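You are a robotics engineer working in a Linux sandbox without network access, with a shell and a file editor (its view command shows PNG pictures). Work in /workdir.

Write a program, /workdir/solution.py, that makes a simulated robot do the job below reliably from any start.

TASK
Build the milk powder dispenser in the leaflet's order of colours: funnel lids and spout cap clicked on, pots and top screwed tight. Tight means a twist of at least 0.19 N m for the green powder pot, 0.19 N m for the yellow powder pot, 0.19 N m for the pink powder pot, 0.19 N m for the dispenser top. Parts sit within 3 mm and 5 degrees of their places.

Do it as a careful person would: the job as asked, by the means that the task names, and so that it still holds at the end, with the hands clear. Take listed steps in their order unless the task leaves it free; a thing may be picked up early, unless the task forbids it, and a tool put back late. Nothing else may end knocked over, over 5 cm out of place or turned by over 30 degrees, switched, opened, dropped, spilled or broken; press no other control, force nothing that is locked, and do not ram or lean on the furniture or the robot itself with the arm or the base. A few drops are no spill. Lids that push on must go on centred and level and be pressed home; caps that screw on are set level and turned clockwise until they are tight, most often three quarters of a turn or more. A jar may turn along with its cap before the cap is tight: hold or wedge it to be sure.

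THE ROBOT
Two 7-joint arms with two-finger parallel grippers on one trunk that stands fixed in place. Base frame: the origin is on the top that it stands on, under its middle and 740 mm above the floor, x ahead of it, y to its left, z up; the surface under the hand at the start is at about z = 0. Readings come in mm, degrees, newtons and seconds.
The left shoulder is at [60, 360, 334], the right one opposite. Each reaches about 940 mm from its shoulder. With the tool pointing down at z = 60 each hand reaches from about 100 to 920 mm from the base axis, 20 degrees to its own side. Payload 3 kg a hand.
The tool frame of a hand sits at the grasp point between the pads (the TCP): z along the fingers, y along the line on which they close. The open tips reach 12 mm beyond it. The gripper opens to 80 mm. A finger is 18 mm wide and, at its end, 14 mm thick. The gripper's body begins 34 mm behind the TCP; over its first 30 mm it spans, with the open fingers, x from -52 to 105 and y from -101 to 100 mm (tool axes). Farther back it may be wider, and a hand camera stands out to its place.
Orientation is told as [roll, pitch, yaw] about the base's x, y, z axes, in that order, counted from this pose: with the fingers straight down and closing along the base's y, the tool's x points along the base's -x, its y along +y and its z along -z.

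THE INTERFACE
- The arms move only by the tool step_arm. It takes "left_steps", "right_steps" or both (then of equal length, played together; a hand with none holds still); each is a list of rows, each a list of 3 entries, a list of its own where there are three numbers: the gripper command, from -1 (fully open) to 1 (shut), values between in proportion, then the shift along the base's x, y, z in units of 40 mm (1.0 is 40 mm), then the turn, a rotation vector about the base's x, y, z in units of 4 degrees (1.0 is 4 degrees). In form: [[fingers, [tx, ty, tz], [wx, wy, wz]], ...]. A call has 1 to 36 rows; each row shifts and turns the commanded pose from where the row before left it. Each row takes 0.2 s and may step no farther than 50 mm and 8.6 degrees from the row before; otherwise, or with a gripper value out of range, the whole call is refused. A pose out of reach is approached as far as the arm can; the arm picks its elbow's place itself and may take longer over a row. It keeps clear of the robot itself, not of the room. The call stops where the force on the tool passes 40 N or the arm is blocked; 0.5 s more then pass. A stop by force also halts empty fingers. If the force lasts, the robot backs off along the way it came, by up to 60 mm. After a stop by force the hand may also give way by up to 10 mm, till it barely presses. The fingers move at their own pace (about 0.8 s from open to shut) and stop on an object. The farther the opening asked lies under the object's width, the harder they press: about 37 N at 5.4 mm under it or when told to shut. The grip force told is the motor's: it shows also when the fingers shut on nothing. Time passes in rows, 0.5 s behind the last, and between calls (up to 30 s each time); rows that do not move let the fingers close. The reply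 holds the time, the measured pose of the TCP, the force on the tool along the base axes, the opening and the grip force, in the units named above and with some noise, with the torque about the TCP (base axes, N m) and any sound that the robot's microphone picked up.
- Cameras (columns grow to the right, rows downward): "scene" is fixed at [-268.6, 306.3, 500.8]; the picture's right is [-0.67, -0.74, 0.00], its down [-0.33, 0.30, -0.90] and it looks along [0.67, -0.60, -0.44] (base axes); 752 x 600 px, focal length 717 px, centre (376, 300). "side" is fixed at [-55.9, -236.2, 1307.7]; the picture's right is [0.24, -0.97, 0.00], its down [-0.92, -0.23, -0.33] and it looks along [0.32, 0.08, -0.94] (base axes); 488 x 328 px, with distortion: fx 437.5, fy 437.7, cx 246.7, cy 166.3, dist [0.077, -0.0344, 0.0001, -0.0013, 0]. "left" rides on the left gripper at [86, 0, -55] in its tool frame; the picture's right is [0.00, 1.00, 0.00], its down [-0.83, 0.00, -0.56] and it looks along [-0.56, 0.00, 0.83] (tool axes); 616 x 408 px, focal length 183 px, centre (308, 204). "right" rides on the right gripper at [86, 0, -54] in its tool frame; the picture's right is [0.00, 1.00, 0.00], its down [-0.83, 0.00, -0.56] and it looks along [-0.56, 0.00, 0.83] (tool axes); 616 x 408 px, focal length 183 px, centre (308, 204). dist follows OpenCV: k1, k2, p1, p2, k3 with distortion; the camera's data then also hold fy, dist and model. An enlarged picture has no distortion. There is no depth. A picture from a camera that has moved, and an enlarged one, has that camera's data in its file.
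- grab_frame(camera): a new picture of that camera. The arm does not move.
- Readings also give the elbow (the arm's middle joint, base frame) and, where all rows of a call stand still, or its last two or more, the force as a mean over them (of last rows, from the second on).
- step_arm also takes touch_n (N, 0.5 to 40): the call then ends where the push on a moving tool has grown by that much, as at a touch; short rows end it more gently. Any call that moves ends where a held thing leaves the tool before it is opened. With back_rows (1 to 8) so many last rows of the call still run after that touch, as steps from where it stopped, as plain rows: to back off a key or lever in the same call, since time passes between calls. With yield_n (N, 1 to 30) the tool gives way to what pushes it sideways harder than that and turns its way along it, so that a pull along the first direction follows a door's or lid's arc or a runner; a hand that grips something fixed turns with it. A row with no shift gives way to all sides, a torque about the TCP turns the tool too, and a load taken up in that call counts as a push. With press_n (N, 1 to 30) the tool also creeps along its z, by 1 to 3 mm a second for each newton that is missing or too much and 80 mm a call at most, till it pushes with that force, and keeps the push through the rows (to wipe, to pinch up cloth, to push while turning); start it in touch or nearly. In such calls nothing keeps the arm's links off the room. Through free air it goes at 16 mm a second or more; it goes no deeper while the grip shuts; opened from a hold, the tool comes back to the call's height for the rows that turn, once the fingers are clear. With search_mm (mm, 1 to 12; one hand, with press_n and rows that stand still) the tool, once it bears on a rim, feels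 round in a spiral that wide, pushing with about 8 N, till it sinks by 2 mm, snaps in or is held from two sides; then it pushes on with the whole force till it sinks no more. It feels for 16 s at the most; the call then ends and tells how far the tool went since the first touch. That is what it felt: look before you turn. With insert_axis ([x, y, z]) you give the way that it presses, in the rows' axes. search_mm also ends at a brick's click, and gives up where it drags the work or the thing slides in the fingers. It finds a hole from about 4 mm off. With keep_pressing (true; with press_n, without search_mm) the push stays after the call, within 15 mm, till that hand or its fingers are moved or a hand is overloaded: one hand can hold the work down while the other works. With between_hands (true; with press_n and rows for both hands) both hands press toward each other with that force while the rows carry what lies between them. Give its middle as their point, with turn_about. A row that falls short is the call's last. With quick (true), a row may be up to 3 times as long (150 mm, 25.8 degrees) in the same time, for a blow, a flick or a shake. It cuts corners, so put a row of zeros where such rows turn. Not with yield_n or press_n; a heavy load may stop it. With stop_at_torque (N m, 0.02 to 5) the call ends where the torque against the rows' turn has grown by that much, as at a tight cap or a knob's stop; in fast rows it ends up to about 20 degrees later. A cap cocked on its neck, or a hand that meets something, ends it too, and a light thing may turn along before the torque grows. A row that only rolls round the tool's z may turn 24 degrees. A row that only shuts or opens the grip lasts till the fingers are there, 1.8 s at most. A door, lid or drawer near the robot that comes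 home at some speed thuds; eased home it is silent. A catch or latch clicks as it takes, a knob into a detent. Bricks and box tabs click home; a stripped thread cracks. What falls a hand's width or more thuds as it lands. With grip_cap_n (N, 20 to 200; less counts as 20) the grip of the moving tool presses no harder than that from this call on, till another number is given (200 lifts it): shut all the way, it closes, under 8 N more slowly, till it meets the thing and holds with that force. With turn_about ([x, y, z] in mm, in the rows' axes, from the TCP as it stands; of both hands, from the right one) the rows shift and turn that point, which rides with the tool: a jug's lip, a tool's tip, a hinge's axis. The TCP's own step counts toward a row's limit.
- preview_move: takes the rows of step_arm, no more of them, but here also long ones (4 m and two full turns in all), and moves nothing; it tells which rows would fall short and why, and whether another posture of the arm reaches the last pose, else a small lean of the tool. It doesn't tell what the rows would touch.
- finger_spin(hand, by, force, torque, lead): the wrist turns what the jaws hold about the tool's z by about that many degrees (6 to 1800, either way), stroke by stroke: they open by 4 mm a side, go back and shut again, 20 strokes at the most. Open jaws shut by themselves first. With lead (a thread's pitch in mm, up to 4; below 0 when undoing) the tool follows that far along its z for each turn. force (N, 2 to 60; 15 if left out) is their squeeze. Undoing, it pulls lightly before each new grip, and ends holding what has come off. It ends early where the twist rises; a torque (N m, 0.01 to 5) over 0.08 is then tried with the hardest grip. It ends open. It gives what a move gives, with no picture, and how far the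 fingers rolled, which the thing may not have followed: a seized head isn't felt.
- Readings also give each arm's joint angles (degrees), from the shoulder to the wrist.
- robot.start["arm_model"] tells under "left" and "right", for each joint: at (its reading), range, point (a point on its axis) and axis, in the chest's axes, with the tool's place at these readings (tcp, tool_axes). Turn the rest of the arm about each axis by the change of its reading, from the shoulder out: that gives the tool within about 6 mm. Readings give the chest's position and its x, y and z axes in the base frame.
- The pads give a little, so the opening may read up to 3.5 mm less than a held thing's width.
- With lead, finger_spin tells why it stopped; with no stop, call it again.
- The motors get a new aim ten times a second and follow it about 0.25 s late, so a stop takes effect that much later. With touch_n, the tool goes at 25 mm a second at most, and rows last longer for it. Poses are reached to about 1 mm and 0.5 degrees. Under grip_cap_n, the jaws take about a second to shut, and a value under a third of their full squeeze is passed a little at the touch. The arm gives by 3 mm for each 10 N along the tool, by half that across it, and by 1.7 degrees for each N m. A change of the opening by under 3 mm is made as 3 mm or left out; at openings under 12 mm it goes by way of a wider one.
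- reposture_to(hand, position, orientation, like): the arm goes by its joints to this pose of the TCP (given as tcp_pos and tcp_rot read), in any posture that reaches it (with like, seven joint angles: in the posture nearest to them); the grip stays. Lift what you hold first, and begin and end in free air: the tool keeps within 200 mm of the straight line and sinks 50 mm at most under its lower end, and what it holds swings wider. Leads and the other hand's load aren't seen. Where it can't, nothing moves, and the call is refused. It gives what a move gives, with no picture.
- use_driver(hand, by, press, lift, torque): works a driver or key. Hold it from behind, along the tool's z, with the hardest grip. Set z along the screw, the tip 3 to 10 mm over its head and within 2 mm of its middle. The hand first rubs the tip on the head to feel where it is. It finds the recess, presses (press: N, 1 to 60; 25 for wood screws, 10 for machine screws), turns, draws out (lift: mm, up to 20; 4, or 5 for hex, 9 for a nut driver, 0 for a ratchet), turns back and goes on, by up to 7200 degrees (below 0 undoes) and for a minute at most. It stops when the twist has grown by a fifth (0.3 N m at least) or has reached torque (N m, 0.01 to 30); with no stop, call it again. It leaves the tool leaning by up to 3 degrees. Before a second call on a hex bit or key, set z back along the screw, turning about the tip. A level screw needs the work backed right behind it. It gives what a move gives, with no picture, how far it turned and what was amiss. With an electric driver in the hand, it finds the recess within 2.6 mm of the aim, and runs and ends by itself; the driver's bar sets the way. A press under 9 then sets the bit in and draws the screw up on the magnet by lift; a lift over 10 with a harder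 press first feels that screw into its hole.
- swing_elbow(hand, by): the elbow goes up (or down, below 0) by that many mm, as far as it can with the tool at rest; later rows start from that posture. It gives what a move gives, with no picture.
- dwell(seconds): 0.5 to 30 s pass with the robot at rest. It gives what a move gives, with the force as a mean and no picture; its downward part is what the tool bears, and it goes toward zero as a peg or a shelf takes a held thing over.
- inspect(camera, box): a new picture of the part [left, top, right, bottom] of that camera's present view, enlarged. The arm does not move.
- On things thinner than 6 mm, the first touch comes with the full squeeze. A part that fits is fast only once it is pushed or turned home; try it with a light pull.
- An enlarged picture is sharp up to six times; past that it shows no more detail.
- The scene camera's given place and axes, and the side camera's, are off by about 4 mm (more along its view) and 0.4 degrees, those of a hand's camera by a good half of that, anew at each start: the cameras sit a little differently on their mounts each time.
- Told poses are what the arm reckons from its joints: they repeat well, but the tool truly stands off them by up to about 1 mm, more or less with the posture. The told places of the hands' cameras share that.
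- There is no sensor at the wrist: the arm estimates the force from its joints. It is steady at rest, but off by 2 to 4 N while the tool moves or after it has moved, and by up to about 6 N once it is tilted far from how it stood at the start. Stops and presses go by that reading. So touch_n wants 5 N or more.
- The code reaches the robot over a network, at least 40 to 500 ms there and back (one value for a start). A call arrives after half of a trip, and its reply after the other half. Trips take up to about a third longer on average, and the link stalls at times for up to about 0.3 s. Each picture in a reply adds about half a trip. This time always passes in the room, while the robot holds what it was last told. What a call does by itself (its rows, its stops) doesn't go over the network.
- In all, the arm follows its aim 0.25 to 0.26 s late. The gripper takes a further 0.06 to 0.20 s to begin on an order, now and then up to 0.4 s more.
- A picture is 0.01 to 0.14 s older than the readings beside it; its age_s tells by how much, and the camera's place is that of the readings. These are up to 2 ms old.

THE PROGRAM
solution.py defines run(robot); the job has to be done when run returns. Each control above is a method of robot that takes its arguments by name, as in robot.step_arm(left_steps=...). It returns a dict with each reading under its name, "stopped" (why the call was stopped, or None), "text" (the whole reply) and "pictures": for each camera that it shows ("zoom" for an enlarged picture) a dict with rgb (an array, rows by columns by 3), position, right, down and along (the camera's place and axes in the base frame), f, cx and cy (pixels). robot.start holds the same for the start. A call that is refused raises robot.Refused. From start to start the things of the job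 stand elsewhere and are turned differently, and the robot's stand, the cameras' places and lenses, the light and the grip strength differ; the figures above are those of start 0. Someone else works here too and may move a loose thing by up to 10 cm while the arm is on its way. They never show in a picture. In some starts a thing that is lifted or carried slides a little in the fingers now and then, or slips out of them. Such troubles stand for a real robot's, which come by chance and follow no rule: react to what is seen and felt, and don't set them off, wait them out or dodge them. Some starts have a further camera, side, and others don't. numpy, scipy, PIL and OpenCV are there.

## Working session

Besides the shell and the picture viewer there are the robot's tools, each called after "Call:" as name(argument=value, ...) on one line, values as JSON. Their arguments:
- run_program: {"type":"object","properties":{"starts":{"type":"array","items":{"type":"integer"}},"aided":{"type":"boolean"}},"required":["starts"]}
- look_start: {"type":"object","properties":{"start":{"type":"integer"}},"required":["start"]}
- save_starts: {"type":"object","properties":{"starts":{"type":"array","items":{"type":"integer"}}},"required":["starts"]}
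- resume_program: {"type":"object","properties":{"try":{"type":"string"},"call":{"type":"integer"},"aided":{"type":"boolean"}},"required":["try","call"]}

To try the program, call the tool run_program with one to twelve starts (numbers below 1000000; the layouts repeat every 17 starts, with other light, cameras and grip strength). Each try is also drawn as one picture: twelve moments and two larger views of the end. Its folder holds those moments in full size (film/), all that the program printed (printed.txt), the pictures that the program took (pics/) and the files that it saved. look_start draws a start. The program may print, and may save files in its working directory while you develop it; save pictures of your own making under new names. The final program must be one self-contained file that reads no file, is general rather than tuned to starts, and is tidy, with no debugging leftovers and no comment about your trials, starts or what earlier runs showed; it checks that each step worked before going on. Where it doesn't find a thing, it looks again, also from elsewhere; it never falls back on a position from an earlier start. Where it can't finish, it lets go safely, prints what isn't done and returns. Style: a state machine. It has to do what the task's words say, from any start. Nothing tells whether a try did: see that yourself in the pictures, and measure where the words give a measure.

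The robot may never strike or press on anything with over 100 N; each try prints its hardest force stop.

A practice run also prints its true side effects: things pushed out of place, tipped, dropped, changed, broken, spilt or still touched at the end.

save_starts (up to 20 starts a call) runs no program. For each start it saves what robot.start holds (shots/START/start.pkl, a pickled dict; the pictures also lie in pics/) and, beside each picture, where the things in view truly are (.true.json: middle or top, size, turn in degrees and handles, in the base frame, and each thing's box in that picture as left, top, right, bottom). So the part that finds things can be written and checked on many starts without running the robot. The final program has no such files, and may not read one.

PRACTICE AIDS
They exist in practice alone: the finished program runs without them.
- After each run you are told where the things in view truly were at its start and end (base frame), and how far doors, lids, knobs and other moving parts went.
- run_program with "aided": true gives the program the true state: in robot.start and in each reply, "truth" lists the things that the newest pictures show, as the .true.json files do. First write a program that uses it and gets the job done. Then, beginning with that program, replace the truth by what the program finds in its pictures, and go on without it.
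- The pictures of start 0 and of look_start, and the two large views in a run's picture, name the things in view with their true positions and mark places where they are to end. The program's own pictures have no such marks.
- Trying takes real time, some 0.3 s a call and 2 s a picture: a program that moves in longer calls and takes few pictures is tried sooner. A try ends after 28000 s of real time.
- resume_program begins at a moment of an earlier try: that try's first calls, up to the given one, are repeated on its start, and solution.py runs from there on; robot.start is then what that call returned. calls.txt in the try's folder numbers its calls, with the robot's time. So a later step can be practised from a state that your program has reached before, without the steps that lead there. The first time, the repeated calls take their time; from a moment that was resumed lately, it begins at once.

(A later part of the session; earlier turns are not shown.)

```bash
cd /workdir; cat src/15_parts.py src/20_room.py
```

```text
# --------------------------------------------------------------------- parts

@dataclass(frozen=True)
class Kind:
    """A round part. Heights count from its foot; lands and seats from the foot of the part it goes on.

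    Tipped over, it is gripped at its band. The profile lists radius, height and whether that corner shows as a line."""
    name: str
    radius: float
    height: float
    grip_height: float
    grip_width: float
    opening: float
    lands: float
    seats: float
    band: float
    screws: bool
    profile: tuple

    @property
    def squeeze(self):
        """The most that the fingers may press; a lid goes oval in a hard grip."""
        return 24.0 if self.name == LID.name else 200.0

    @property
    def rights_itself(self):
        """The tilt from which it falls back onto its foot."""
        return min(32.0, 0.67 * np.degrees(np.arctan2(self.radius, self.height / 2)))

    def grip_level(self, lean):
        """A leaning hand grips higher, as the corners of its pads hang lower."""
        return self.grip_height + (4 if self.name == LID.name else 10) * abs(np.sin(np.radians(lean)))

    def depth(self, up):
        """How far it reaches below its middle when its axis points that way."""
        radius, height, _ = np.array(self.profile).T
        return (radius * norm(up[..., None, :2]) + (self.height / 2 - height) * up[..., 2:]).max(-1)


POT = Kind("powder pot", 29.0, 52.0, 36.0, 57.0, 80.0, 13.4, 8.0, 22.0, True,
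           ((0, 0, 0), (26.5, 0, 1), (29, 0, 1), (29.1, 16.4, 1), (28.7, 46.3, 1), (25.6, 46.3, 1), (24.7, 52, 1),
            (0, 52, 0)))
LID = Kind("funnel lid", 29.0, 24.0, 30.5, 18.5, 44.0, 47.0, 46.0, 3.5, False,
           ((0, 0, 0), (26.5, 0, 1), (29, 0, 1), (29, 7, 1), (25.7, 8.5, 0), (25.5, 13.5, 0), (24.2, 15.1, 1),
            (9.8, 17.2, 1), (9.8, 23, 0), (7.9, 24, 1), (0, 24, 0)))
CAP = Kind("spout cap", 13.5, 12.0, 14.5, 26.0, 50.0, 20.0, 17.5, 6.0, False,
           ((0, 0, 0), (11, 0, 1), (13.85, 0, 1), (13.55, 10.8, 0), (12.5, 12, 1), (0, 12, 0)))
TOP = Kind("dispenser top", 29.0, 28.0, 24.0, 57.0, 80.0, 13.4, 8.0, 9.0, True,
           ((0, 0, 0), (26.5, 0, 1), (29, 0, 1), (29.1, 20, 1), (27.7, 23, 0), (25, 26.6, 0), (21.8, 27.6, 0),
            (15, 28, 0), (0, 28, 0)))
HUES = {"blue": -119.0, "green": 135.0, "yellow": 80.0, "pink": 15.0}


@dataclass(eq=False)
class Part:
    """Foot and top are its levels when upright. Fast tells that it is clicked on or screwed tight.

    One that has fallen may lie in any way until it is seen to stand: its axis points up, and it rests at its rise.
    Members of the stack that have fallen together count as one part."""
    kind: Kind
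    colour: str
    xy: np.ndarray = None
    foot: float = 0.0
    fast: bool = False
    fallen: bool = False
    up: np.ndarray = field(default_factory=UP.copy)
    rise: float = 0.0
    last_xy: np.ndarray = None
    members: tuple = ()

    @property
    def name(self):
        if len(self.members) > 1:
            return "pile up to the " + self.members[-1].name
        return self.kind.name if self.colour == "white" else f"{self.colour} {self.kind.name}"

    @property
    def top(self):
        return self.foot + self.kind.height

    @property
    def middle(self):
        return at(self.xy, self.foot + self.rise + self.kind.depth(self.up))

    @property
    def tipped(self):
        """Whether it does not stand upright on the table or on the stack."""
        return self.up[2] < 0.98 or self.rise > 0

    @property
    def inverted(self):
        return self.up[2] < -0.5

    def upper_pieces(self):
        """What may have come off a fallen pile, as its lids are only clicked on."""
        return [joined(self.members[i:]) for i, member in enumerate(self.members) if i and member.kind is LID]

    def by_ends(self, axes):
        """Whether fingers in these axes close along its axis."""
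        return abs(self.up @ axes[:, 1]) > 0.7

    def gripped_like(self, axes):
        """A tipped lid is taken by its rim, not by its spout, and a tipped pile by its body."""
        if self.by_ends(axes):
            return replace(self.kind, grip_width=self.kind.height, opening=self.kind.height + 22)
        if self.tipped and len(self.members) > 1:
            return POT
        return replace(LID, grip_width=54.0, opening=80.0) if self.tipped and self.kind is LID else self.kind

    def grip_point(self, axes):
        """Where a tool in these axes takes it."""
        if not self.tipped:
            return at(self.xy, self.foot + self.kind.grip_level(lean_of(axes)))
        if self.by_ends(axes):
            return self.middle - 0.95 * self.kind.radius * axes[:, 2]
        level = min(self.kind.band, POT.band) if self.inverted else self.kind.band
        band = self.middle + (level - self.kind.height / 2) * self.up
        return at(band, self.rise + 16.5) if self.kind is CAP else band + 8 * unit(UP - axes[2, 1] * axes[:, 1])

    def posts(self):
        """Upright cylinders that enclose the part: x, y, radius, top."""
        if self.tipped:
            count = int(np.ceil(self.kind.height / POT.height))
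            length = self.kind.height / count
            radius = np.hypot(self.kind.radius, length / 2 * norm(self.up[:2]))
            top = self.middle[2] + self.kind.depth(-self.up)
            return [[*(self.xy + (i - (count - 1) / 2) * length * self.up[:2]), radius, top] for i in range(count)]
        if self.kind is LID:
            return [[*self.xy, 29.0, self.foot + 9], [*self.xy, 25.0, self.foot + 16], [*self.xy, 11.0, self.top]]
        return [[*self.xy, self.kind.radius, self.top]]


def joined(members):
    """One fallen part for members of the stack: it goes on like the lowest and is gripped like the highest."""
    low, high = members[0], members[-1]
    if low is high:
        return Part(low.kind, low.colour, fallen=True, members=(low,))
    profile = []
    for i, part in enumerate(members):
        covered = min((above.foot for above in members[i + 1:]), default=np.inf)
        profile += [(radius, part.foot + level - low.foot, sharp) for radius, level, sharp in part.kind.profile[2 * (i > 0):]
                    if part.foot + level < covered]
    height = high.top - low.foot
    kind = replace(high.kind, radius=POT.radius, height=height, grip_height=high.foot + high.kind.grip_height - low.foot,
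                   lands=low.kind.lands, seats=low.kind.seats, band=max(height - 30, LID.band), screws=False,
                   profile=tuple(profile))
    colour = [part.colour for part in members if part.colour != "white"][-1]
    return Part(kind, colour, fallen=True, members=tuple(members))


@dataclass
class Grip:
    """How a part sits in the hand: its foot and its upward axis in the tool frame, and what it is gripped like."""
    part: Part
    foot: np.ndarray
    up: np.ndarray
    like: Kind = None

    @property
    def lean(self):
        """The lean of the hand at which the part is upright."""
        return np.degrees(np.arctan2(-self.up[0], -self.up[2])) if abs(self.up[1]) < 0.7 else 0.0

    def balls(self):
        """The part and all that hangs under it."""
        part = self.part
        size = min(12.0, part.top / 2 + 1)
        side = np.eye(3)[int(abs(self.up[1]) < 0.7)]
        across = np.array([np.cross(side, self.up), side])
        ring = rot_z(np.arange(0, 360, 45))[:, :2, 0] @ across * ((POT if part.foot else part.kind).radius - size + 1)
        levels = np.linspace(size - 1, part.top - size + 1, int(part.top / 30) + 1) - part.foot
        return np.array([[*(self.foot + level * self.up + point), size] for level in levels for point in ring])

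    def tool_pose(self, foot, axes):
        """The pose nearest to the given axes that sets the part upright with its foot there."""
        up = axes @ self.up
        swing = np.cross(up, UP)
        axes = rot_vec(unit(swing) * np.degrees(np.arctan2(norm(swing), up @ UP))) @ axes
        return foot - axes @ self.foot, axes


class Table:
    """What is known of the things on the table."""

    def __init__(self):
        self.parts = [Part(kind, colour) for colour in HUES for kind in (POT, LID)]
        self.parts += [Part(CAP, "white"), Part(TOP, "white")]
        self.stack = []
        self.vacated = []
        self.grip = None
        self.leaflet = None

    @property
    def held(self):
        return self.grip and self.grip.part

    def part(self, kind, colour):
        return next(p for p in self.parts if p.kind is kind and p.colour == colour)

    def loose(self):
        return [p for p in self.parts if p not in self.stack and p is not self.held]

    def lost(self):
        return [p for p in self.parts if p.xy is None and p is not self.held]

    def pile(self, part):
        """What stands on one axis with this part."""
        return self.stack if part in self.stack else [part]

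    def place(self, part, point):
        """Notes where a part stands, and with it all of its pile; None if that is not known."""
        for member in self.pile(part):
            member.last_xy = member.last_xy if member.xy is None else member.xy
            member.xy = None if point is None else np.array(point[:2], float)

    def whole(self, member):
        """The part that this one counts as."""
        return next(p for p in self.parts if p is member or member in p.members)

    def _exchange(self, old, new, stacked):
        self.parts = [p for p in self.parts if p not in old] + new
        if old[0] in self.stack:
            self.stack = new[:stacked]

    def _members(self):
        return [member for part in self.stack for member in part.members or [part]]

    def lose(self, part):
        """Notes that a part has fallen, and with it all of its pile."""
        if len(self.pile(part)) > 1:
            self._exchange(self.stack, [joined(self._members())], 1)
        elif part in self.parts:
            self.place(part, None)
            part.up, part.rise, part.fallen = UP, 0.0, True

    def split(self, part, piece):
        """Notes that a piece has come off a fallen pile."""
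        piece.members[0].fast = False
        self._exchange([part], [joined(part.members[:-len(piece.members)]), piece], 1)

    def resolve(self):
        """Counts the members of a standing stack one by one again."""
        base, members = self.stack[0], self._members()
        if members != self.stack and base.xy is not None and not base.tipped:
            self._exchange(self.stack, members, len(members))
            self.place(members[0], base.xy)

    def covered(self, part):
        """Whether a fallen thing lies where a missing part was last seen."""
        posts = [post for p in self.parts if p.fallen and p.xy is not None for post in p.posts()]
        return part.last_xy is not None and any(norm(part.last_xy - post[:2]) < post[2] for post in posts)

    def seat_of(self, part):
        """The part of the stack that this one goes on."""
        kind = POT if (part.members or [part])[0].kind is LID else LID
        return next(p for p in reversed(self.stack) if p.kind is kind and p is not part)

    def mount(self, part):
        seat = self.seat_of(part)
        part.xy, part.foot = seat.xy, seat.foot + part.kind.seats
        self.stack.append(part)

    def posts(self, without=()):
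        shown = [p for p in self.parts if p.xy is not None and p not in self.pile(self.held) and p not in without]
        return np.array([post for p in shown for post in p.posts()], float).reshape(-1, 4)


# ---------------------------------------------------------------------- room

LEAFLET_HALF_WIDTH = 210.0
LEAFLET_FOOT, LEAFLET_TOP = np.array([-90.0, 4.0]), np.array([60.0, 263.0])
LEAFLET_BACK = 98.0
WALL_BEARINGS = np.array([76.0, 90.0, 104.0, 166.0, 180.0, 194.0])


@dataclass
class Leaflet:
    """The leaning card; its axes run to its right, toward the wall behind it, and up."""
    middle: np.ndarray
    yaw: float

    def local(self, points):
        return (points - at(self.middle, 0)) @ rot_z(self.yaw)

    def face(self, across, down):
        """Points of the printed face, by fractions of its width and height from the top left."""
        across, down = np.broadcast_arrays(np.asarray(across, float), np.asarray(down, float))
        side = LEAFLET_TOP + down[..., None] * (LEAFLET_FOOT - LEAFLET_TOP)
        local = np.concatenate([((2 * across - 1) * LEAFLET_HALF_WIDTH)[..., None], side], -1)
        return local @ rot_z(self.yaw).T + at(self.middle, 0)

    def distance(self, points):
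        u, n, z = np.moveaxis(self.local(points), -1, 0)
        run, rise = unit(LEAFLET_TOP - LEAFLET_FOOT)
        front = (LEAFLET_FOOT[0] - n) * rise + (z - LEAFLET_FOOT[1]) * run
        section = np.maximum(np.maximum(front, z - LEAFLET_TOP[1] - 3), n - LEAFLET_BACK)
        beside = np.abs(u) - LEAFLET_HALF_WIDTH
        return np.hypot(np.maximum(section, 0), np.maximum(beside, 0)) + np.minimum(np.maximum(section, beside), 0)

    def walls(self, discs):
        """Planes, as normal and offset, short of the walls behind the card and to its left.

        The card may stand askew, so each wall is taken in three turns, just beyond the card and these free discs."""
        feet = np.array([[-LEAFLET_HALF_WIDTH, LEAFLET_BACK, 0], [LEAFLET_HALF_WIDTH, LEAFLET_BACK, 0]])
        discs = np.vstack([discs, feet @ rot_z(self.yaw).T + at(self.middle, 20.0)])
        normals = rot_z(self.yaw + WALL_BEARINGS)[:, :2, 0]
        return np.c_[normals, (discs[:, :2] @ normals.T + discs[:, 2:]).max(0)]


def gap_to_posts(body, posts):
    """Least gap between each set of balls and upright cylinders, given as rows of x, y, radius, top."""
    x, y, radius, top = posts.T
    beside = np.hypot(body[..., 0:1] - x, body[..., 1:2] - y) - radius
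    above = body[..., 2:3] - top
    outside = np.hypot(np.maximum(beside, 0), np.maximum(above, 0)) + np.minimum(np.maximum(beside, above), 0)
    return (outside - body[..., 3:]).min((-1, -2), initial=1e3)


@dataclass
class Scene:
    """What one arm has to keep clear of. Gaps are counted beyond a safety margin."""
    arm: Arm
    posts: np.ndarray
    stands: np.ndarray
    leaflet: Leaflet
    walls: np.ndarray
    other: np.ndarray
    opening: float = None
    load: np.ndarray = None
    floor: float = None

    def _room_gap(self, body, margin):
        card = self.leaflet.distance(body[..., :3]) - margin
        walls = (self.walls[:, 2] - body[..., :2] @ self.walls[:, :2].T).min(-1)
        return (np.minimum(card, walls) - body[..., 3]).min(-1)

    def hand_gap(self, pos, axes):
        """Without a floor, the fingers and their load may go down to the table and close to the card."""
        body = self.arm.hand_balls(pos, axes, self.opening, self.load)
        lowest = body[..., 2] - body[..., 3]
        above = lowest[..., :len(PALM)].min(-1) - 6 if self.floor is None else lowest.min(-1) - self.floor
        bare = body[..., :len(PALM) + 2 * len(FINGER), :]
        room = self._room_gap(body, 10 if self.floor else np.where(np.arange(body.shape[-2]) < len(PALM), 10, 1))
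        return np.min([gap_to_posts(body, self.posts) - 4, gap_to_posts(bare, self.stands) - 3, room, above,
                       gap_between(body, MAST) - 8, gap_between(body, self.other) - 8], 0)

    def gap(self, joints):
        joints = np.asarray(joints, float)
        if joints.ndim > 2 or len(joints) > 200:
            flat = joints.reshape(-1, 7)
            return np.concatenate([self.gap(flat[i:i + 200]) for i in range(0, len(flat), 200)]).reshape(joints.shape[:-1])
        (foot, upper, fore, wrist), tool = self.arm.link_balls(joints)
        hand = self.arm.hand_balls(*tool, self.opening, self.load)
        links = np.concatenate([upper, fore, wrist], -2)
        trunk = np.concatenate([foot, upper], -2)
        return np.min([self.hand_gap(*tool), self._room_gap(links, 18),
                       gap_to_posts(links, np.vstack([self.posts, self.stands])) - 12,
                       (links[..., 2] - links[..., 3]).min(-1) - (self.floor or 0) - 15,
                       gap_between(links, MAST) - 12, gap_between(links, self.other) - 20,
                       gap_between(np.concatenate([wrist, hand], -2), trunk) - 8,
                       gap_between(hand, fore) - 5], 0)

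    def path_gap(self, paths):
        """Least gap along predicted straight moves; negative where a joint would run out."""
        return np.minimum(self.gap(paths).min(-1), 10 * (self.arm.slack(paths).min(-1) - 2))


class Route:
    """Joins two postures by free straight lines in joint space, with two trees grown toward each other."""
    SPREAD = np.array([60.0, 45, 50, 45, 60, 45, 70])

    def __init__(self, scene, start, goal):
        self.scene, self.ends = scene, np.array([start, goal])
        self.end_gaps = scene.gap(self.ends)
        self.random = np.random.default_rng()
        self.wish = 0.0

    def find(self):
        """The postures after the start, or None."""
        for self.wish, rounds in ((16.0, 150), (0.0, 900)):
            trees = [[(self.ends[0], None)], [(self.ends[1], None)]]
            for turn in range(rounds):
                grown, met = trees[turn % 2], trees[1 - turn % 2]
                if turn:
                    self._grow(grown, self._sample(grown))
                if self._grow(met, grown[-1][0]):
                    path = self._branch(trees[0][-1])[::-1] + self._branch(trees[1][-1])[1:]
                    return self._shortened(path)[1:]
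        return None

    def _spare(self, joints):
        """The gap beyond what is asked for; near a tight end, less is asked."""
        away = np.abs(joints[:, None] - self.ends) @ JOINT_LEVER
        return self.scene.gap(joints) - np.minimum((self.end_gaps - 2 + 0.02 * away).min(-1), self.wish)

    def _advance(self, a, b):
        """The farthest free posture on the line from a to b, and whether that is b."""
        line = np.linspace(a, b, int(np.abs(b - a) @ JOINT_LEVER / 20) + 2)
        for first in range(0, len(line), 24):
            blocked = np.flatnonzero(self._spare(line[first:first + 24]) < 0)
            if len(blocked):
                return line[max(first + blocked[0] - 3, 0)], False
        return b, True

    def _sample(self, tree):
        """The freest of a few postures, near the tree or near the direct line."""
        if self.random.uniform() < 0.5:
            centre = tree[self.random.integers(len(tree))][0]
        else:
            centre = self.ends[0] + self.random.uniform() * (self.ends[1] - self.ends[0])
        aims = centre + self.random.uniform(0.15, 1.0) * self.SPREAD * self.random.normal(size=(8, 7))
        aims = np.clip(aims, self.scene.arm.low + 4, self.scene.arm.high - 4)
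        return aims[np.argmax(np.minimum(self.scene.gap(aims), 60))]

    def _grow(self, tree, aim):
        near = tree[int(np.argmin(np.abs(np.array([node[0] for node in tree]) - aim) @ JOINT_LEVER))]
        end, arrived = self._advance(near[0], aim)
        if arrived or np.any(end != near[0]):
            tree.append((end, near))
        return arrived

    @staticmethod
    def _branch(node):
        chain = []
        while node:
            chain.append(node[0])
            node = node[1]
        return chain

    def _shortened(self, path):
        if len(path) == 2:
            return path
        for _ in range(2):
            path = [*(p for a, b in zip(path, path[1:]) for p in np.linspace(a, b, 4)[:-1]), path[-1]][::-1]
            short, i = [path[0]], 0
            while i < len(path) - 1:
                i = next(j for j in range(len(path) - 1, i, -1) if j == i + 1 or self._advance(path[i], path[j])[1])
                short.append(path[i])
            path = short
        return path
```

```bash
cd /workdir; cat src/30_rig.py src/40_plan.py
```

```text
# -------------------------------------------------------------------- moving

class Rig:
    """The robot's controls, with the readings of both arms kept up to date."""

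    def __init__(self, robot):
        self.robot = robot
        self.arms = [Arm(name, robot.start) for name in ("right", "left")]
        self.sounds = []

    def other(self, arm):
        return self.arms[arm is self.arms[0]]

    def call(self, control, **arguments):
        try:
            reply = getattr(self.robot, control)(**arguments)
        except self.robot.Refused as refusal:
            raise Refusal(f"{control} was refused: {refusal}") from refusal
        if "left_tcp_pos" in reply:
            for arm in self.arms:
                arm.read(reply)
        self.sounds += [line for line in reply["text"].split("\n") if line.startswith("heard")]
        return reply

    def heard(self, *words):
        return any(word in sound for sound in self.sounds for word in words)

    def step(self, arm, shift=(0, 0, 0), turn=(0, 0, 0), pace=20.0, spin=8.0, rows=1, may_stop=False, **options):
        """Shifts and turns the tool evenly. Tells whether the move was stopped early."""
        count = int(np.ceil(max(norm(shift) / pace, norm(turn) / spin, rows)))
        row = [float(1 - arm.opening / 40), (np.array(shift) / count / 40).tolist(), (np.array(turn) / count / 4).tolist()]
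        for done in range(0, count, 36):
            reply = self.call("step_arm", **{f"{arm.name}_steps": [row] * min(36, count - done)}, **options)
            if reply["stopped"] and not may_stop:
                raise Trouble(f"the {arm.name} hand was stopped: {reply['stopped']}")
            if "out of reach" in reply["text"]:
                raise Trouble(f"the {arm.name} hand fell short")
            if reply["stopped"]:
                return True
        return False

    def move(self, arm, pos, axes=None, **options):
        """Straight move to a pose."""
        turn = np.zeros(3) if axes is None else vec_of(axes @ arm.axes.T)
        return self.step(arm, pos - arm.pos, turn, **options)

    def settle(self, arm, pos, axes, within=0.5):
        """Straight move, repeated until the measured pose agrees."""
        for _ in range(3):
            if norm(pos - arm.pos) <= within and norm(vec_of(axes @ arm.axes.T)) <= within:
                break
            self.move(arm, pos, axes, pace=12.0)

    def grip(self, arm, opening, **options):
        arm.opening = opening
        self.step(arm, **options)

    def travel(self, scene, goal):
        """Goes along a free route to a posture. Tells whether there was one that the robot accepts."""
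        arm = scene.arm
        for _ in range(2):
            route = Route(scene, arm.joints, goal).find()
            if route is None:
                return False
            for end in route:
                if len(arm.load):
                    self.glide(scene, end)
                if not self.reposture(arm, arm.joints, end):
                    break
            else:
                return True
        return False

    def glide(self, scene, end):
        """Carries a load slowly toward a posture, in straight moves, as far as those are free and lead there."""
        arm = scene.arm
        needed = min(scene.gap([arm.joints, end]).min() - 2, 8)
        for aim in np.linspace(arm.joints, end, int(np.abs(end - arm.joints).max() / 90) + 2)[1:]:
            pos, axes = arm.tool(aim)
            path = arm.follow(arm.joints, pos - arm.pos, vec_of(axes @ arm.axes.T))
            onward = np.linspace(path[-1], aim, 5)
            if (scene.path_gap(np.vstack([path, onward])) < needed or np.abs(path[-1] - aim).max() > 40
                    or arm.agility(path).min() < 15):
                return
            self.move(arm, pos, axes, pace=24.0)

    def reposture(self, arm, start, end):
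        """One line in joint space, in pieces that keep the tool's track straight and a load slow. False if refused."""
        span = np.abs(end - start)
        if span.max() < 0.5:
            return True
        track = arm.tool(np.linspace(start, end, 9))[0]
        if norm(track - np.linspace(track[0], track[-1], 9)).max() < 40 and span[:6].max() < (22 if len(arm.load) else 70):
            pos, axes = arm.tool(end)
            try:
                reply = self.call("reposture_to", hand=arm.name, position=pos.tolist(),
                                  orientation=angles_of(axes @ TOOL_DOWN).tolist(), like=end.tolist())
            except Refusal:
                if span[:6].max() < 6:
                    return False
            else:
                if reply["stopped"] or norm(arm.pos - pos) > 8:
                    raise Trouble(f"the {arm.name} arm did not arrive: {reply['stopped']}")
                return True
        middle = (start + end) / 2
        return self.reposture(arm, start, middle) and self.reposture(arm, middle, end)


# ------------------------------------------------------------------ planning

HOVER = 60.0
TRAVEL_FLOOR = 54.0
LOOKOUT_HEIGHT = 480.0
PEEK = np.array([-52.0, 0.0, 38.0])
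STROKE = 185.0
TWIST_ROOM = 36.0
STANDOFF = 65.0
HOLD_BELOW = 11.0
SHOULDER_ROOM, PART_ROOM, ELBOW_ROOM = 175.0, 125.0, 150.0
YAWS = np.arange(-180.0, 180.0, 15.0)
LEANS = (15.0, -15.0, 30.0, -30.0, -45.0, -60.0)
RIGHTS_ITSELF = 32.0


@dataclass
class Way:
    """A way to do something with one arm; its path begins where the arm has to travel to."""
    score: float
    arm: Arm
    axes: np.ndarray
    path: np.ndarray


def nearest_lean(lean):
    """The lean that a hand can take near the table."""
    return np.clip(lean, min(LEANS), max(LEANS))


def back_off(axes):
    """Along the fingers, until they are higher than any loose part."""
    return HOVER * axes[..., 2] / axes[..., 2:, 2]


def peek_shift(axes):
    """From where a held part lands to where the hand's camera sees the stack past it."""
    return PEEK[0] * unit(axes[..., 0] * [1, 1, 0]) + PEEK[2] * UP


class Planner:
    """Picks arms, postures and places that keep clear of everything known."""

    def __init__(self, rig, table):
        self.rig, self.table = rig, table

    def scene(self, arm, without=(), other=None, **options):
        """By default the other arm counts as it stands."""
        other = self.rig.other(arm).all_balls() if other is None else other
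        stands = np.array([[*each.shoulder[:2], STAND_RADIUS, STAND_HEIGHT] for each in self.rig.arms])
        return Scene(arm, self.table.posts(without), stands, self.table.leaflet, self.walls(), other, **options)

    def walls(self):
        known = [p.xy for p in self.table.parts if p.xy is not None] + self.table.vacated
        discs = [[*arm.shoulder[:2], SHOULDER_ROOM] for arm in self.rig.arms] + [[*xy, PART_ROOM] for xy in known]
        return self.table.leaflet.walls(discs)

    def scene_alone(self, arm, without=(), **options):
        """The other arm is taken to make way, so only its foot and shoulder count."""
        other = self.rig.other(arm)
        foot = np.vstack([placed(FOOT[0][1], *other.frames(other.joints)[0]), [*other.shoulder, 95.0]])
        return self.scene(arm, without, foot, **options)

    @staticmethod
    def _comfort(arm, paths):
        """Prefers room at the joints' ends, no singular posture, the elbow up, and little motion with a load."""
        first = paths[:, 0]
        elbow = arm.frames(first)[4][0][:, 2]
        return (0.4 * np.minimum(arm.slack(paths).min(-1), 15) - 0.8 * np.maximum(40 - arm.agility(paths).min(-1), 0)
                - 0.03 * np.maximum(560 - elbow, 0) - 0.03 * np.abs(first[:, 2])
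                - (0.006 if len(arm.load) else 0.003) * (np.abs(first - arm.joints) @ JOINT_LEVER))

    def _ways(self, scene, poses, approach, step=8.0, keep=240):
        """Free ways into the given tool poses, best first. approach(joints, axes) gives the paths to check."""
        arm = scene.arm
        poses = [(pos, axes) for pos, axes in poses if scene.hand_gap(pos, axes) > 0]
        found = [(axes, joints) for pos, axes in poses for joints in arm.postures(pos, axes, step)]
        if not found:
            return []
        axes, joints = (np.array(column) for column in zip(*found))
        gap = scene.gap(joints)
        rank = np.where(gap > 0, np.minimum(gap, 18) + self._comfort(arm, joints[:, None]), -np.inf)
        best = [i for i in np.argsort(-rank)[:keep] if gap[i] > 0]
        if not best:
            return []
        paths = approach(joints[best], axes[best])
        gap = scene.path_gap(paths)
        score = np.minimum(gap, 18) + self._comfort(arm, paths)
        return [Way(score[k], arm, axes[best[k]], paths[k]) for k in np.argsort(-score) if gap[k] > 0]

    def _descents(self, scene, poses):
        return self._ways(scene, poses, lambda joints, axes: scene.arm.follow(joints, back_off(axes))[:, ::-1])

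    def grasps(self, arm, part, xy=None, lean=0.0, without=()):
        """Ways to take a part from above, with all of its pile, or to set it down at xy."""
        level, up = part.kind.grip_level(lean), tool_axes(0.0, lean)[2]
        load = Grip(part, -level * up, up).balls() if lean else NO_LOAD
        scene = self.scene_alone(arm, [*self.table.pile(part), *without], opening=part.kind.opening, load=load)
        pos = at(part.xy if xy is None else xy, part.foot + level)
        return self._descents(scene, [(pos, tool_axes(yaw, lean)) for yaw in YAWS])

    def pickups(self, arm, part, without=()):
        """Ways to take a tipped part, best across its axis and so that the hand can lean it upright.

        Any other way only serves to bring it into the open."""
        heading, ways = np.degrees(np.arctan2(part.up[1], part.up[0])), []
        scene = self.scene_alone(arm, [part, *without])
        rolls = (0.0, 20.0, -20.0) if part.kind.screws and not part.inverted else (0.0,)
        for lean, roll in product((0.0, *LEANS), rolls):
            for axes in rot_vec(roll * part.up) @ tool_axes(heading + YAWS, lean):
                upright, along = Grip(part, np.zeros(3), part.up @ axes).lean, abs(part.up @ axes[:, 1])
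                askew = abs(lean if part.inverted else upright - nearest_lean(upright))
                cost = 0.2 * askew if askew < RIGHTS_ITSELF and not part.by_ends(axes) else 50
                cost += 0.4 * abs(roll) + 60 * along * np.sqrt(max(1 - along ** 2, 0))
                if along < 0.3 or (along > 0.95 and not roll):
                    opened = replace(scene, opening=part.gripped_like(axes).opening)
                    found = self._descents(opened, [(part.grip_point(axes), axes)])
                    ways += [replace(way, score=way.score - cost) for way in found[:8]]
        return ways

    def any_grasps(self, part, without=()):
        """Lists of ways to take a standing part, one for each arm and lean that will do; the best first."""
        options = (self.grasps(arm, part, lean=lean, without=without) for lean in (0.0, *LEANS) for arm in self.rig.arms)
        return sorted(filter(None, options), key=lambda ways: 0.2 * abs(lean_of(ways[0].axes)) - ways[0].score)

    def obstacles(self, part):
        """The stack and the things near a part, nearest first, if a hand could take the part without them."""
        near = [p for p in self.table.parts if p is not part and not p.tipped
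                and (p in self.table.stack or norm(p.xy - part.xy) < ELBOW_ROOM)]
        if any(self.pickups(arm, part, near) for arm in self.rig.arms) if part.tipped else self.any_grasps(part, near):
            return sorted((p for p in near if p is self.table.pile(p)[-1]), key=lambda p: norm(p.xy - part.xy))
        return []

    def uprightings(self, arm):
        """Ways to bring a tipped part down to the table, as nearly upright as the hand can lean."""
        grip = self.table.grip
        axes, half = tool_axes(0.0, nearest_lean(grip.lean)), grip.part.kind.height / 2
        level = max(grip.part.kind.depth(axes @ grip.up) - axes[2] @ (grip.foot + half * grip.up), 30.0)
        for xy in self.nearest_spots(arm):
            ways = self._descents(self.scene_alone(arm, opening=80.0), [(at(xy, level), rot_z(yaw) @ axes) for yaw in YAWS])
            if ways and ways[0].score > -4:
                return ways
        return []

    def takings(self, giver, joints):
        """Ways for the other hand to take the top of what the giver holds out in this posture."""
        taker, grip = self.rig.other(giver), self.table.grip
        pos, axes = giver.tool(joints)
        up = axes @ grip.up
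        facing = np.c_[np.cross(up, axes[:, 1]), axes[:, 1], -up]
        point = pos + axes @ grip.foot + grip.part.kind.grip_height * up
        poses = [(point, facing @ rot_z(roll)) for roll in (60, 90, 120, -60, -90, -120)]
        bare = giver.all_balls(joints)[:-len(giver.load)]
        scene = self.scene(taker, other=bare, opening=grip.part.kind.opening, floor=TRAVEL_FLOOR)
        return self._ways(scene, poses, lambda joints, axes: taker.follow(joints, -STANDOFF * axes[..., 2])[:, ::-1],
                          keep=40)

    def handovers(self, giver):
        """Ways to hold an upside-down part out to the other hand, as low as there is room for both."""
        scene = self.scene_alone(giver, floor=TRAVEL_FLOOR)
        turns = [tool_axes(giver.mirror[1] * yaw, 90.0) @ rot_z(roll) for yaw in (45, 70, 95) for roll in range(0, 360, 45)]
        for level, x, y in product((200.0, 290.0, 380.0), (400.0, 300.0), (0.0, -130.0, 130.0)):
            ways = self._ways(scene, [(np.array([x, y, level]), axes) for axes in turns],
                              lambda joints, axes: giver.follow(joints, -STANDOFF * axes[..., 2]), keep=60)
            ways = [way for way in ways[:40:4]
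                    if way.score > 5 and any(each.score > 0 for each in self.takings(giver, way.path[0]))]
            if ways:
                return ways
        return []

    def fittings(self, arm, part, xy, foot):
        """Ways to bring a part onto the stack and, if it screws, through one stroke."""
        def approach(joints, axes):
            above = arm.follow(joints, PEEK[2] * UP)
            aside = arm.follow(above[:, -1], peek_shift(axes) * [1, 1, 0])
            turned = arm.follow(joints, turn=-STROKE * UP)[:, ::3] if part.kind.screws else joints[:, None]
            return np.concatenate([aside[:, ::-2], above[:, ::-2], turned], 1)

        scene = self.scene_alone(arm, [part, *self.table.stack], opening=part.kind.opening, load=NO_LOAD)
        pos = at(xy, foot + part.kind.grip_height)
        return self._ways(scene, [(pos, tool_axes(yaw)) for yaw in YAWS[::2]], approach, step=10.0, keep=120)

    def holds(self, turner, joints, part):
        """Ways for the other hand to take the lid under a part from the side, the least lift of the stack first.

        Each comes with the turner's roll before it grips and with that lift. The holder waits clear of the
        turner and above the loose parts until the stack is lifted."""
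        def approach(joints, axes):
            back = holder.follow(joints, -STANDOFF * axes[..., 2])
            wait = holder.follow(back[:, -1], rise * UP - farther * axes[..., 2])
            return np.concatenate([back[:, :-1:2], wait[:, :-1:2], wait[:, -1:]], 1)[:, ::-1]

        holder, level = self.rig.other(turner), part.foot - HOLD_BELOW
        own = self.scene_alone(turner, self.table.stack, opening=part.kind.opening)
        for lift in np.arange(max(0.0, 122 - level), max(231 - level, 45), 22.0):
            found = []
            rise = max(0.0, 172 - level - lift)
            poses = [(at(part.xy, level + lift), tool_axes(yaw, 90.0)) for yaw in YAWS]
            for roll in (0.0, 45.0, 90.0, 135.0, 180.0):
                rolled = turner.follow(joints, turn=roll * UP)
                lifted = turner.follow(rolled[-1], lift * UP)
                twisted = turner.follow(lifted[-1], turn=-TWIST_ROOM * UP)
                if own.path_gap(np.concatenate([rolled, lifted, twisted])) <= 0:
                    continue
                other = np.concatenate(turner.all_balls(twisted[[0, -1]], part.kind.grip_width))
                scene = self.scene(holder, self.table.stack, other, opening=80.0)
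                before = self.scene(holder, (), np.concatenate(turner.all_balls(lifted[::3])), opening=80.0)
                for farther in (0.0, 40.0, 80.0):
                    ways = self._ways(scene, poses, approach, keep=40)
                    clear = [way for way in ways[:12] if before.gap(way.path[:1])[0] > 2]
                    if clear or not ways:
                        found += [(roll, lift, way) for way in clear[:2]]
                        break
            yield from sorted(found, key=lambda option: -option[2].score)

    def lookouts(self, arm, xy, yaw):
        return self._ways(self.scene_alone(arm), [(at(xy, LOOKOUT_HEIGHT), tool_axes(yaw))],
                          lambda joints, axes: joints[:, None], step=4.0)

    def rolls(self, arm, part):
        """Ways to hover over a part with room for half a turn of the hand."""
        poses = [(at(part.xy, POT.grip_height + HOVER), tool_axes(yaw)) for yaw in YAWS[::2]]
        return self._ways(self.scene_alone(arm), poses, lambda joints, axes: arm.follow(joints, turn=-180 * UP)[:, ::2])

    def ways_out(self, arm, needed):
        """Postures, the hand high and pointing down, that keep this arm out of the space that the other one needs."""
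        options = np.array([[swing, tilt, 0, slope - tilt, 0, 180 - slope, -45] for swing in range(-120, 121, 10)
                            for tilt in (-35, -20, -5, 10) for slope in (65, 80, 95)], float)
        gap = self.scene(arm, floor=TRAVEL_FLOOR).gap(options)
        options, gap = options[gap > 0], gap[gap > 0]
        away = np.array([gap_between(body, needed) for body in arm.all_balls(options)])
        score = np.minimum(away, 170) + 2 * np.minimum(gap, 25) - 0.02 * (np.abs(options - arm.joints) @ JOINT_LEVER)
        return options[np.argsort(-score)[:9:4]]

    def free_spots(self, part, room):
        """Places between the robot and the things that were found, so on the table, with room around them."""
        pile = self.table.pile(part)
        known = [p.xy for p in self.table.parts if p.xy is not None] + [arm.shoulder[:2] for arm in self.rig.arms]
        known += list(self.table.leaflet.face([0, 1], 1)[:, :2]) + self.table.vacated
        hull = cv2.convexHull(np.array(known, np.float32))
        grid = grid_of(np.arange(120.0, 700, 20), np.arange(-500.0, 400, 20))
        grid = np.vstack([part.xy, grid[[cv2.pointPolygonTest(hull, tuple(xy), True) > 10 for xy in grid]]])
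        posts = self.table.posts(pile)
        free = (norm(grid[:, None] - posts[:, :2]) - posts[:, 2]).min(-1, initial=1e3) - pile[0].kind.radius
        points = np.c_[grid, np.full(len(grid), 100.0)]
        fixed = np.minimum(self.table.leaflet.distance(points), norm(grid) - 80)
        return grid[(free >= room) & (fixed >= 135)]

    def _reach_margin(self, spots):
        """How well places lie in the reach of both arms."""
        reach = np.array([norm(spots - arm.shoulder[:2]) for arm in self.rig.arms])
        return np.minimum(reach.min(0) - 300, 760 - reach.max(0))

    def cramp(self, turner, part, spots):
        """What it costs that the other arm has to fold up, to hold a stack at these spots while this one turns."""
        return 0.15 * part.kind.screws * np.maximum(570 - norm(spots - self.rig.other(turner).shoulder[:2]), 0)

    def better_spot(self, arm, part, lean, takers, wanted):
        """Where this leaning hand can set a part down, clear of the wanted one, for a taker to lift it straight."""
        spots = self.free_spots(part, 22.0)
        spots = spots[norm(spots - self.table.stack[0].xy) > 125]
        if part is not wanted:
            spots = spots[norm(spots - wanted.xy) > ELBOW_ROOM + 10]
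        rank = np.minimum(self._reach_margin(spots), 60) - 0.1 * norm(spots - part.xy)
        best, found = -np.inf, None
        for xy in spots[np.argsort(-rank)][:60:3]:
            if any(way.score > 4 for taker in takers for way in self.grasps(taker, part, xy)[:1]):
                for way in self.grasps(arm, part, xy, lean)[:1]:
                    if way.score > best:
                        best, found = way.score, xy
            if best > 8:
                break
        return found

    def nearest_spots(self, arm):
        """Free places for what the arm holds, the roomy ones first."""
        for room in (42.0, 26.0):
            spots = self.free_spots(self.table.held, room)[1:]
            yield from spots[np.argsort(norm(spots - arm.pos[:2]))][:200:5]

    def spare_spot(self, arm):
        """The nearest place where the arm can set down what it holds."""
        grip = self.table.grip
        for xy in self.nearest_spots(arm):
            if self.grasps(arm, grip.part, xy, nearest_lean(grip.lean)):
                return xy
        raise Trouble(f"there is no place to set the {grip.part.name} down")

    def _passage(self, spots, part, height, without):
        """How well a part can still be fetched if a stack of that height stands at these spots."""
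        for lean in (0.0, *LEANS):
            options = [self.grasps(arm, part, lean=lean, without=without) for arm in self.rig.arms]
            marks = []
            for way in (way for ways in options for way in ways[::len(ways) // 40 + 1]):
                body = way.arm.all_balls(way.path[-1])
                body = body[body[:, 2] - body[:, 3] < height + 10]
                gap = (norm(spots[:, None] - body[:, :2]) - body[:, 3]).min(-1) - POT.radius - 8
                marks.append(np.clip(gap, -30, 30) - max(0.0, 10 - way.score) - self.cramp(way.arm, part, spots))
            if marks:
                return np.max(marks, 0)
        return np.full(len(spots), 30.0)

    def site(self, steps, shunned):
        """Where the stack shall stand: in easy reach of both arms, and in the way of no part that is fetched later."""
        base = steps[0]
        spots = self.free_spots(base, 14.0)
        for xy in shunned:
            spots = spots[norm(spots - xy) > 70]
        spots = spots[self._reach_margin(spots) > 0]
        if not len(spots):
            raise Trouble("there is no free place to build on")
        marks = [self._passage(spots, part, 25.0 + 27 * i + 18 * (i > 1), steps[:i])
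                 for i, part in enumerate(steps) if part not in self.table.stack]
        marks = np.array(marks + [np.full(len(spots), 30.0)])
        ease = np.minimum(self._reach_margin(spots), 60)
        stays = norm(spots - base.xy) < 1
        return spots[np.argmax(marks.min(0) + 0.1 * marks.sum(0) + 0.2 * ease + 6 * len(self.table.stack) * stays)]
```

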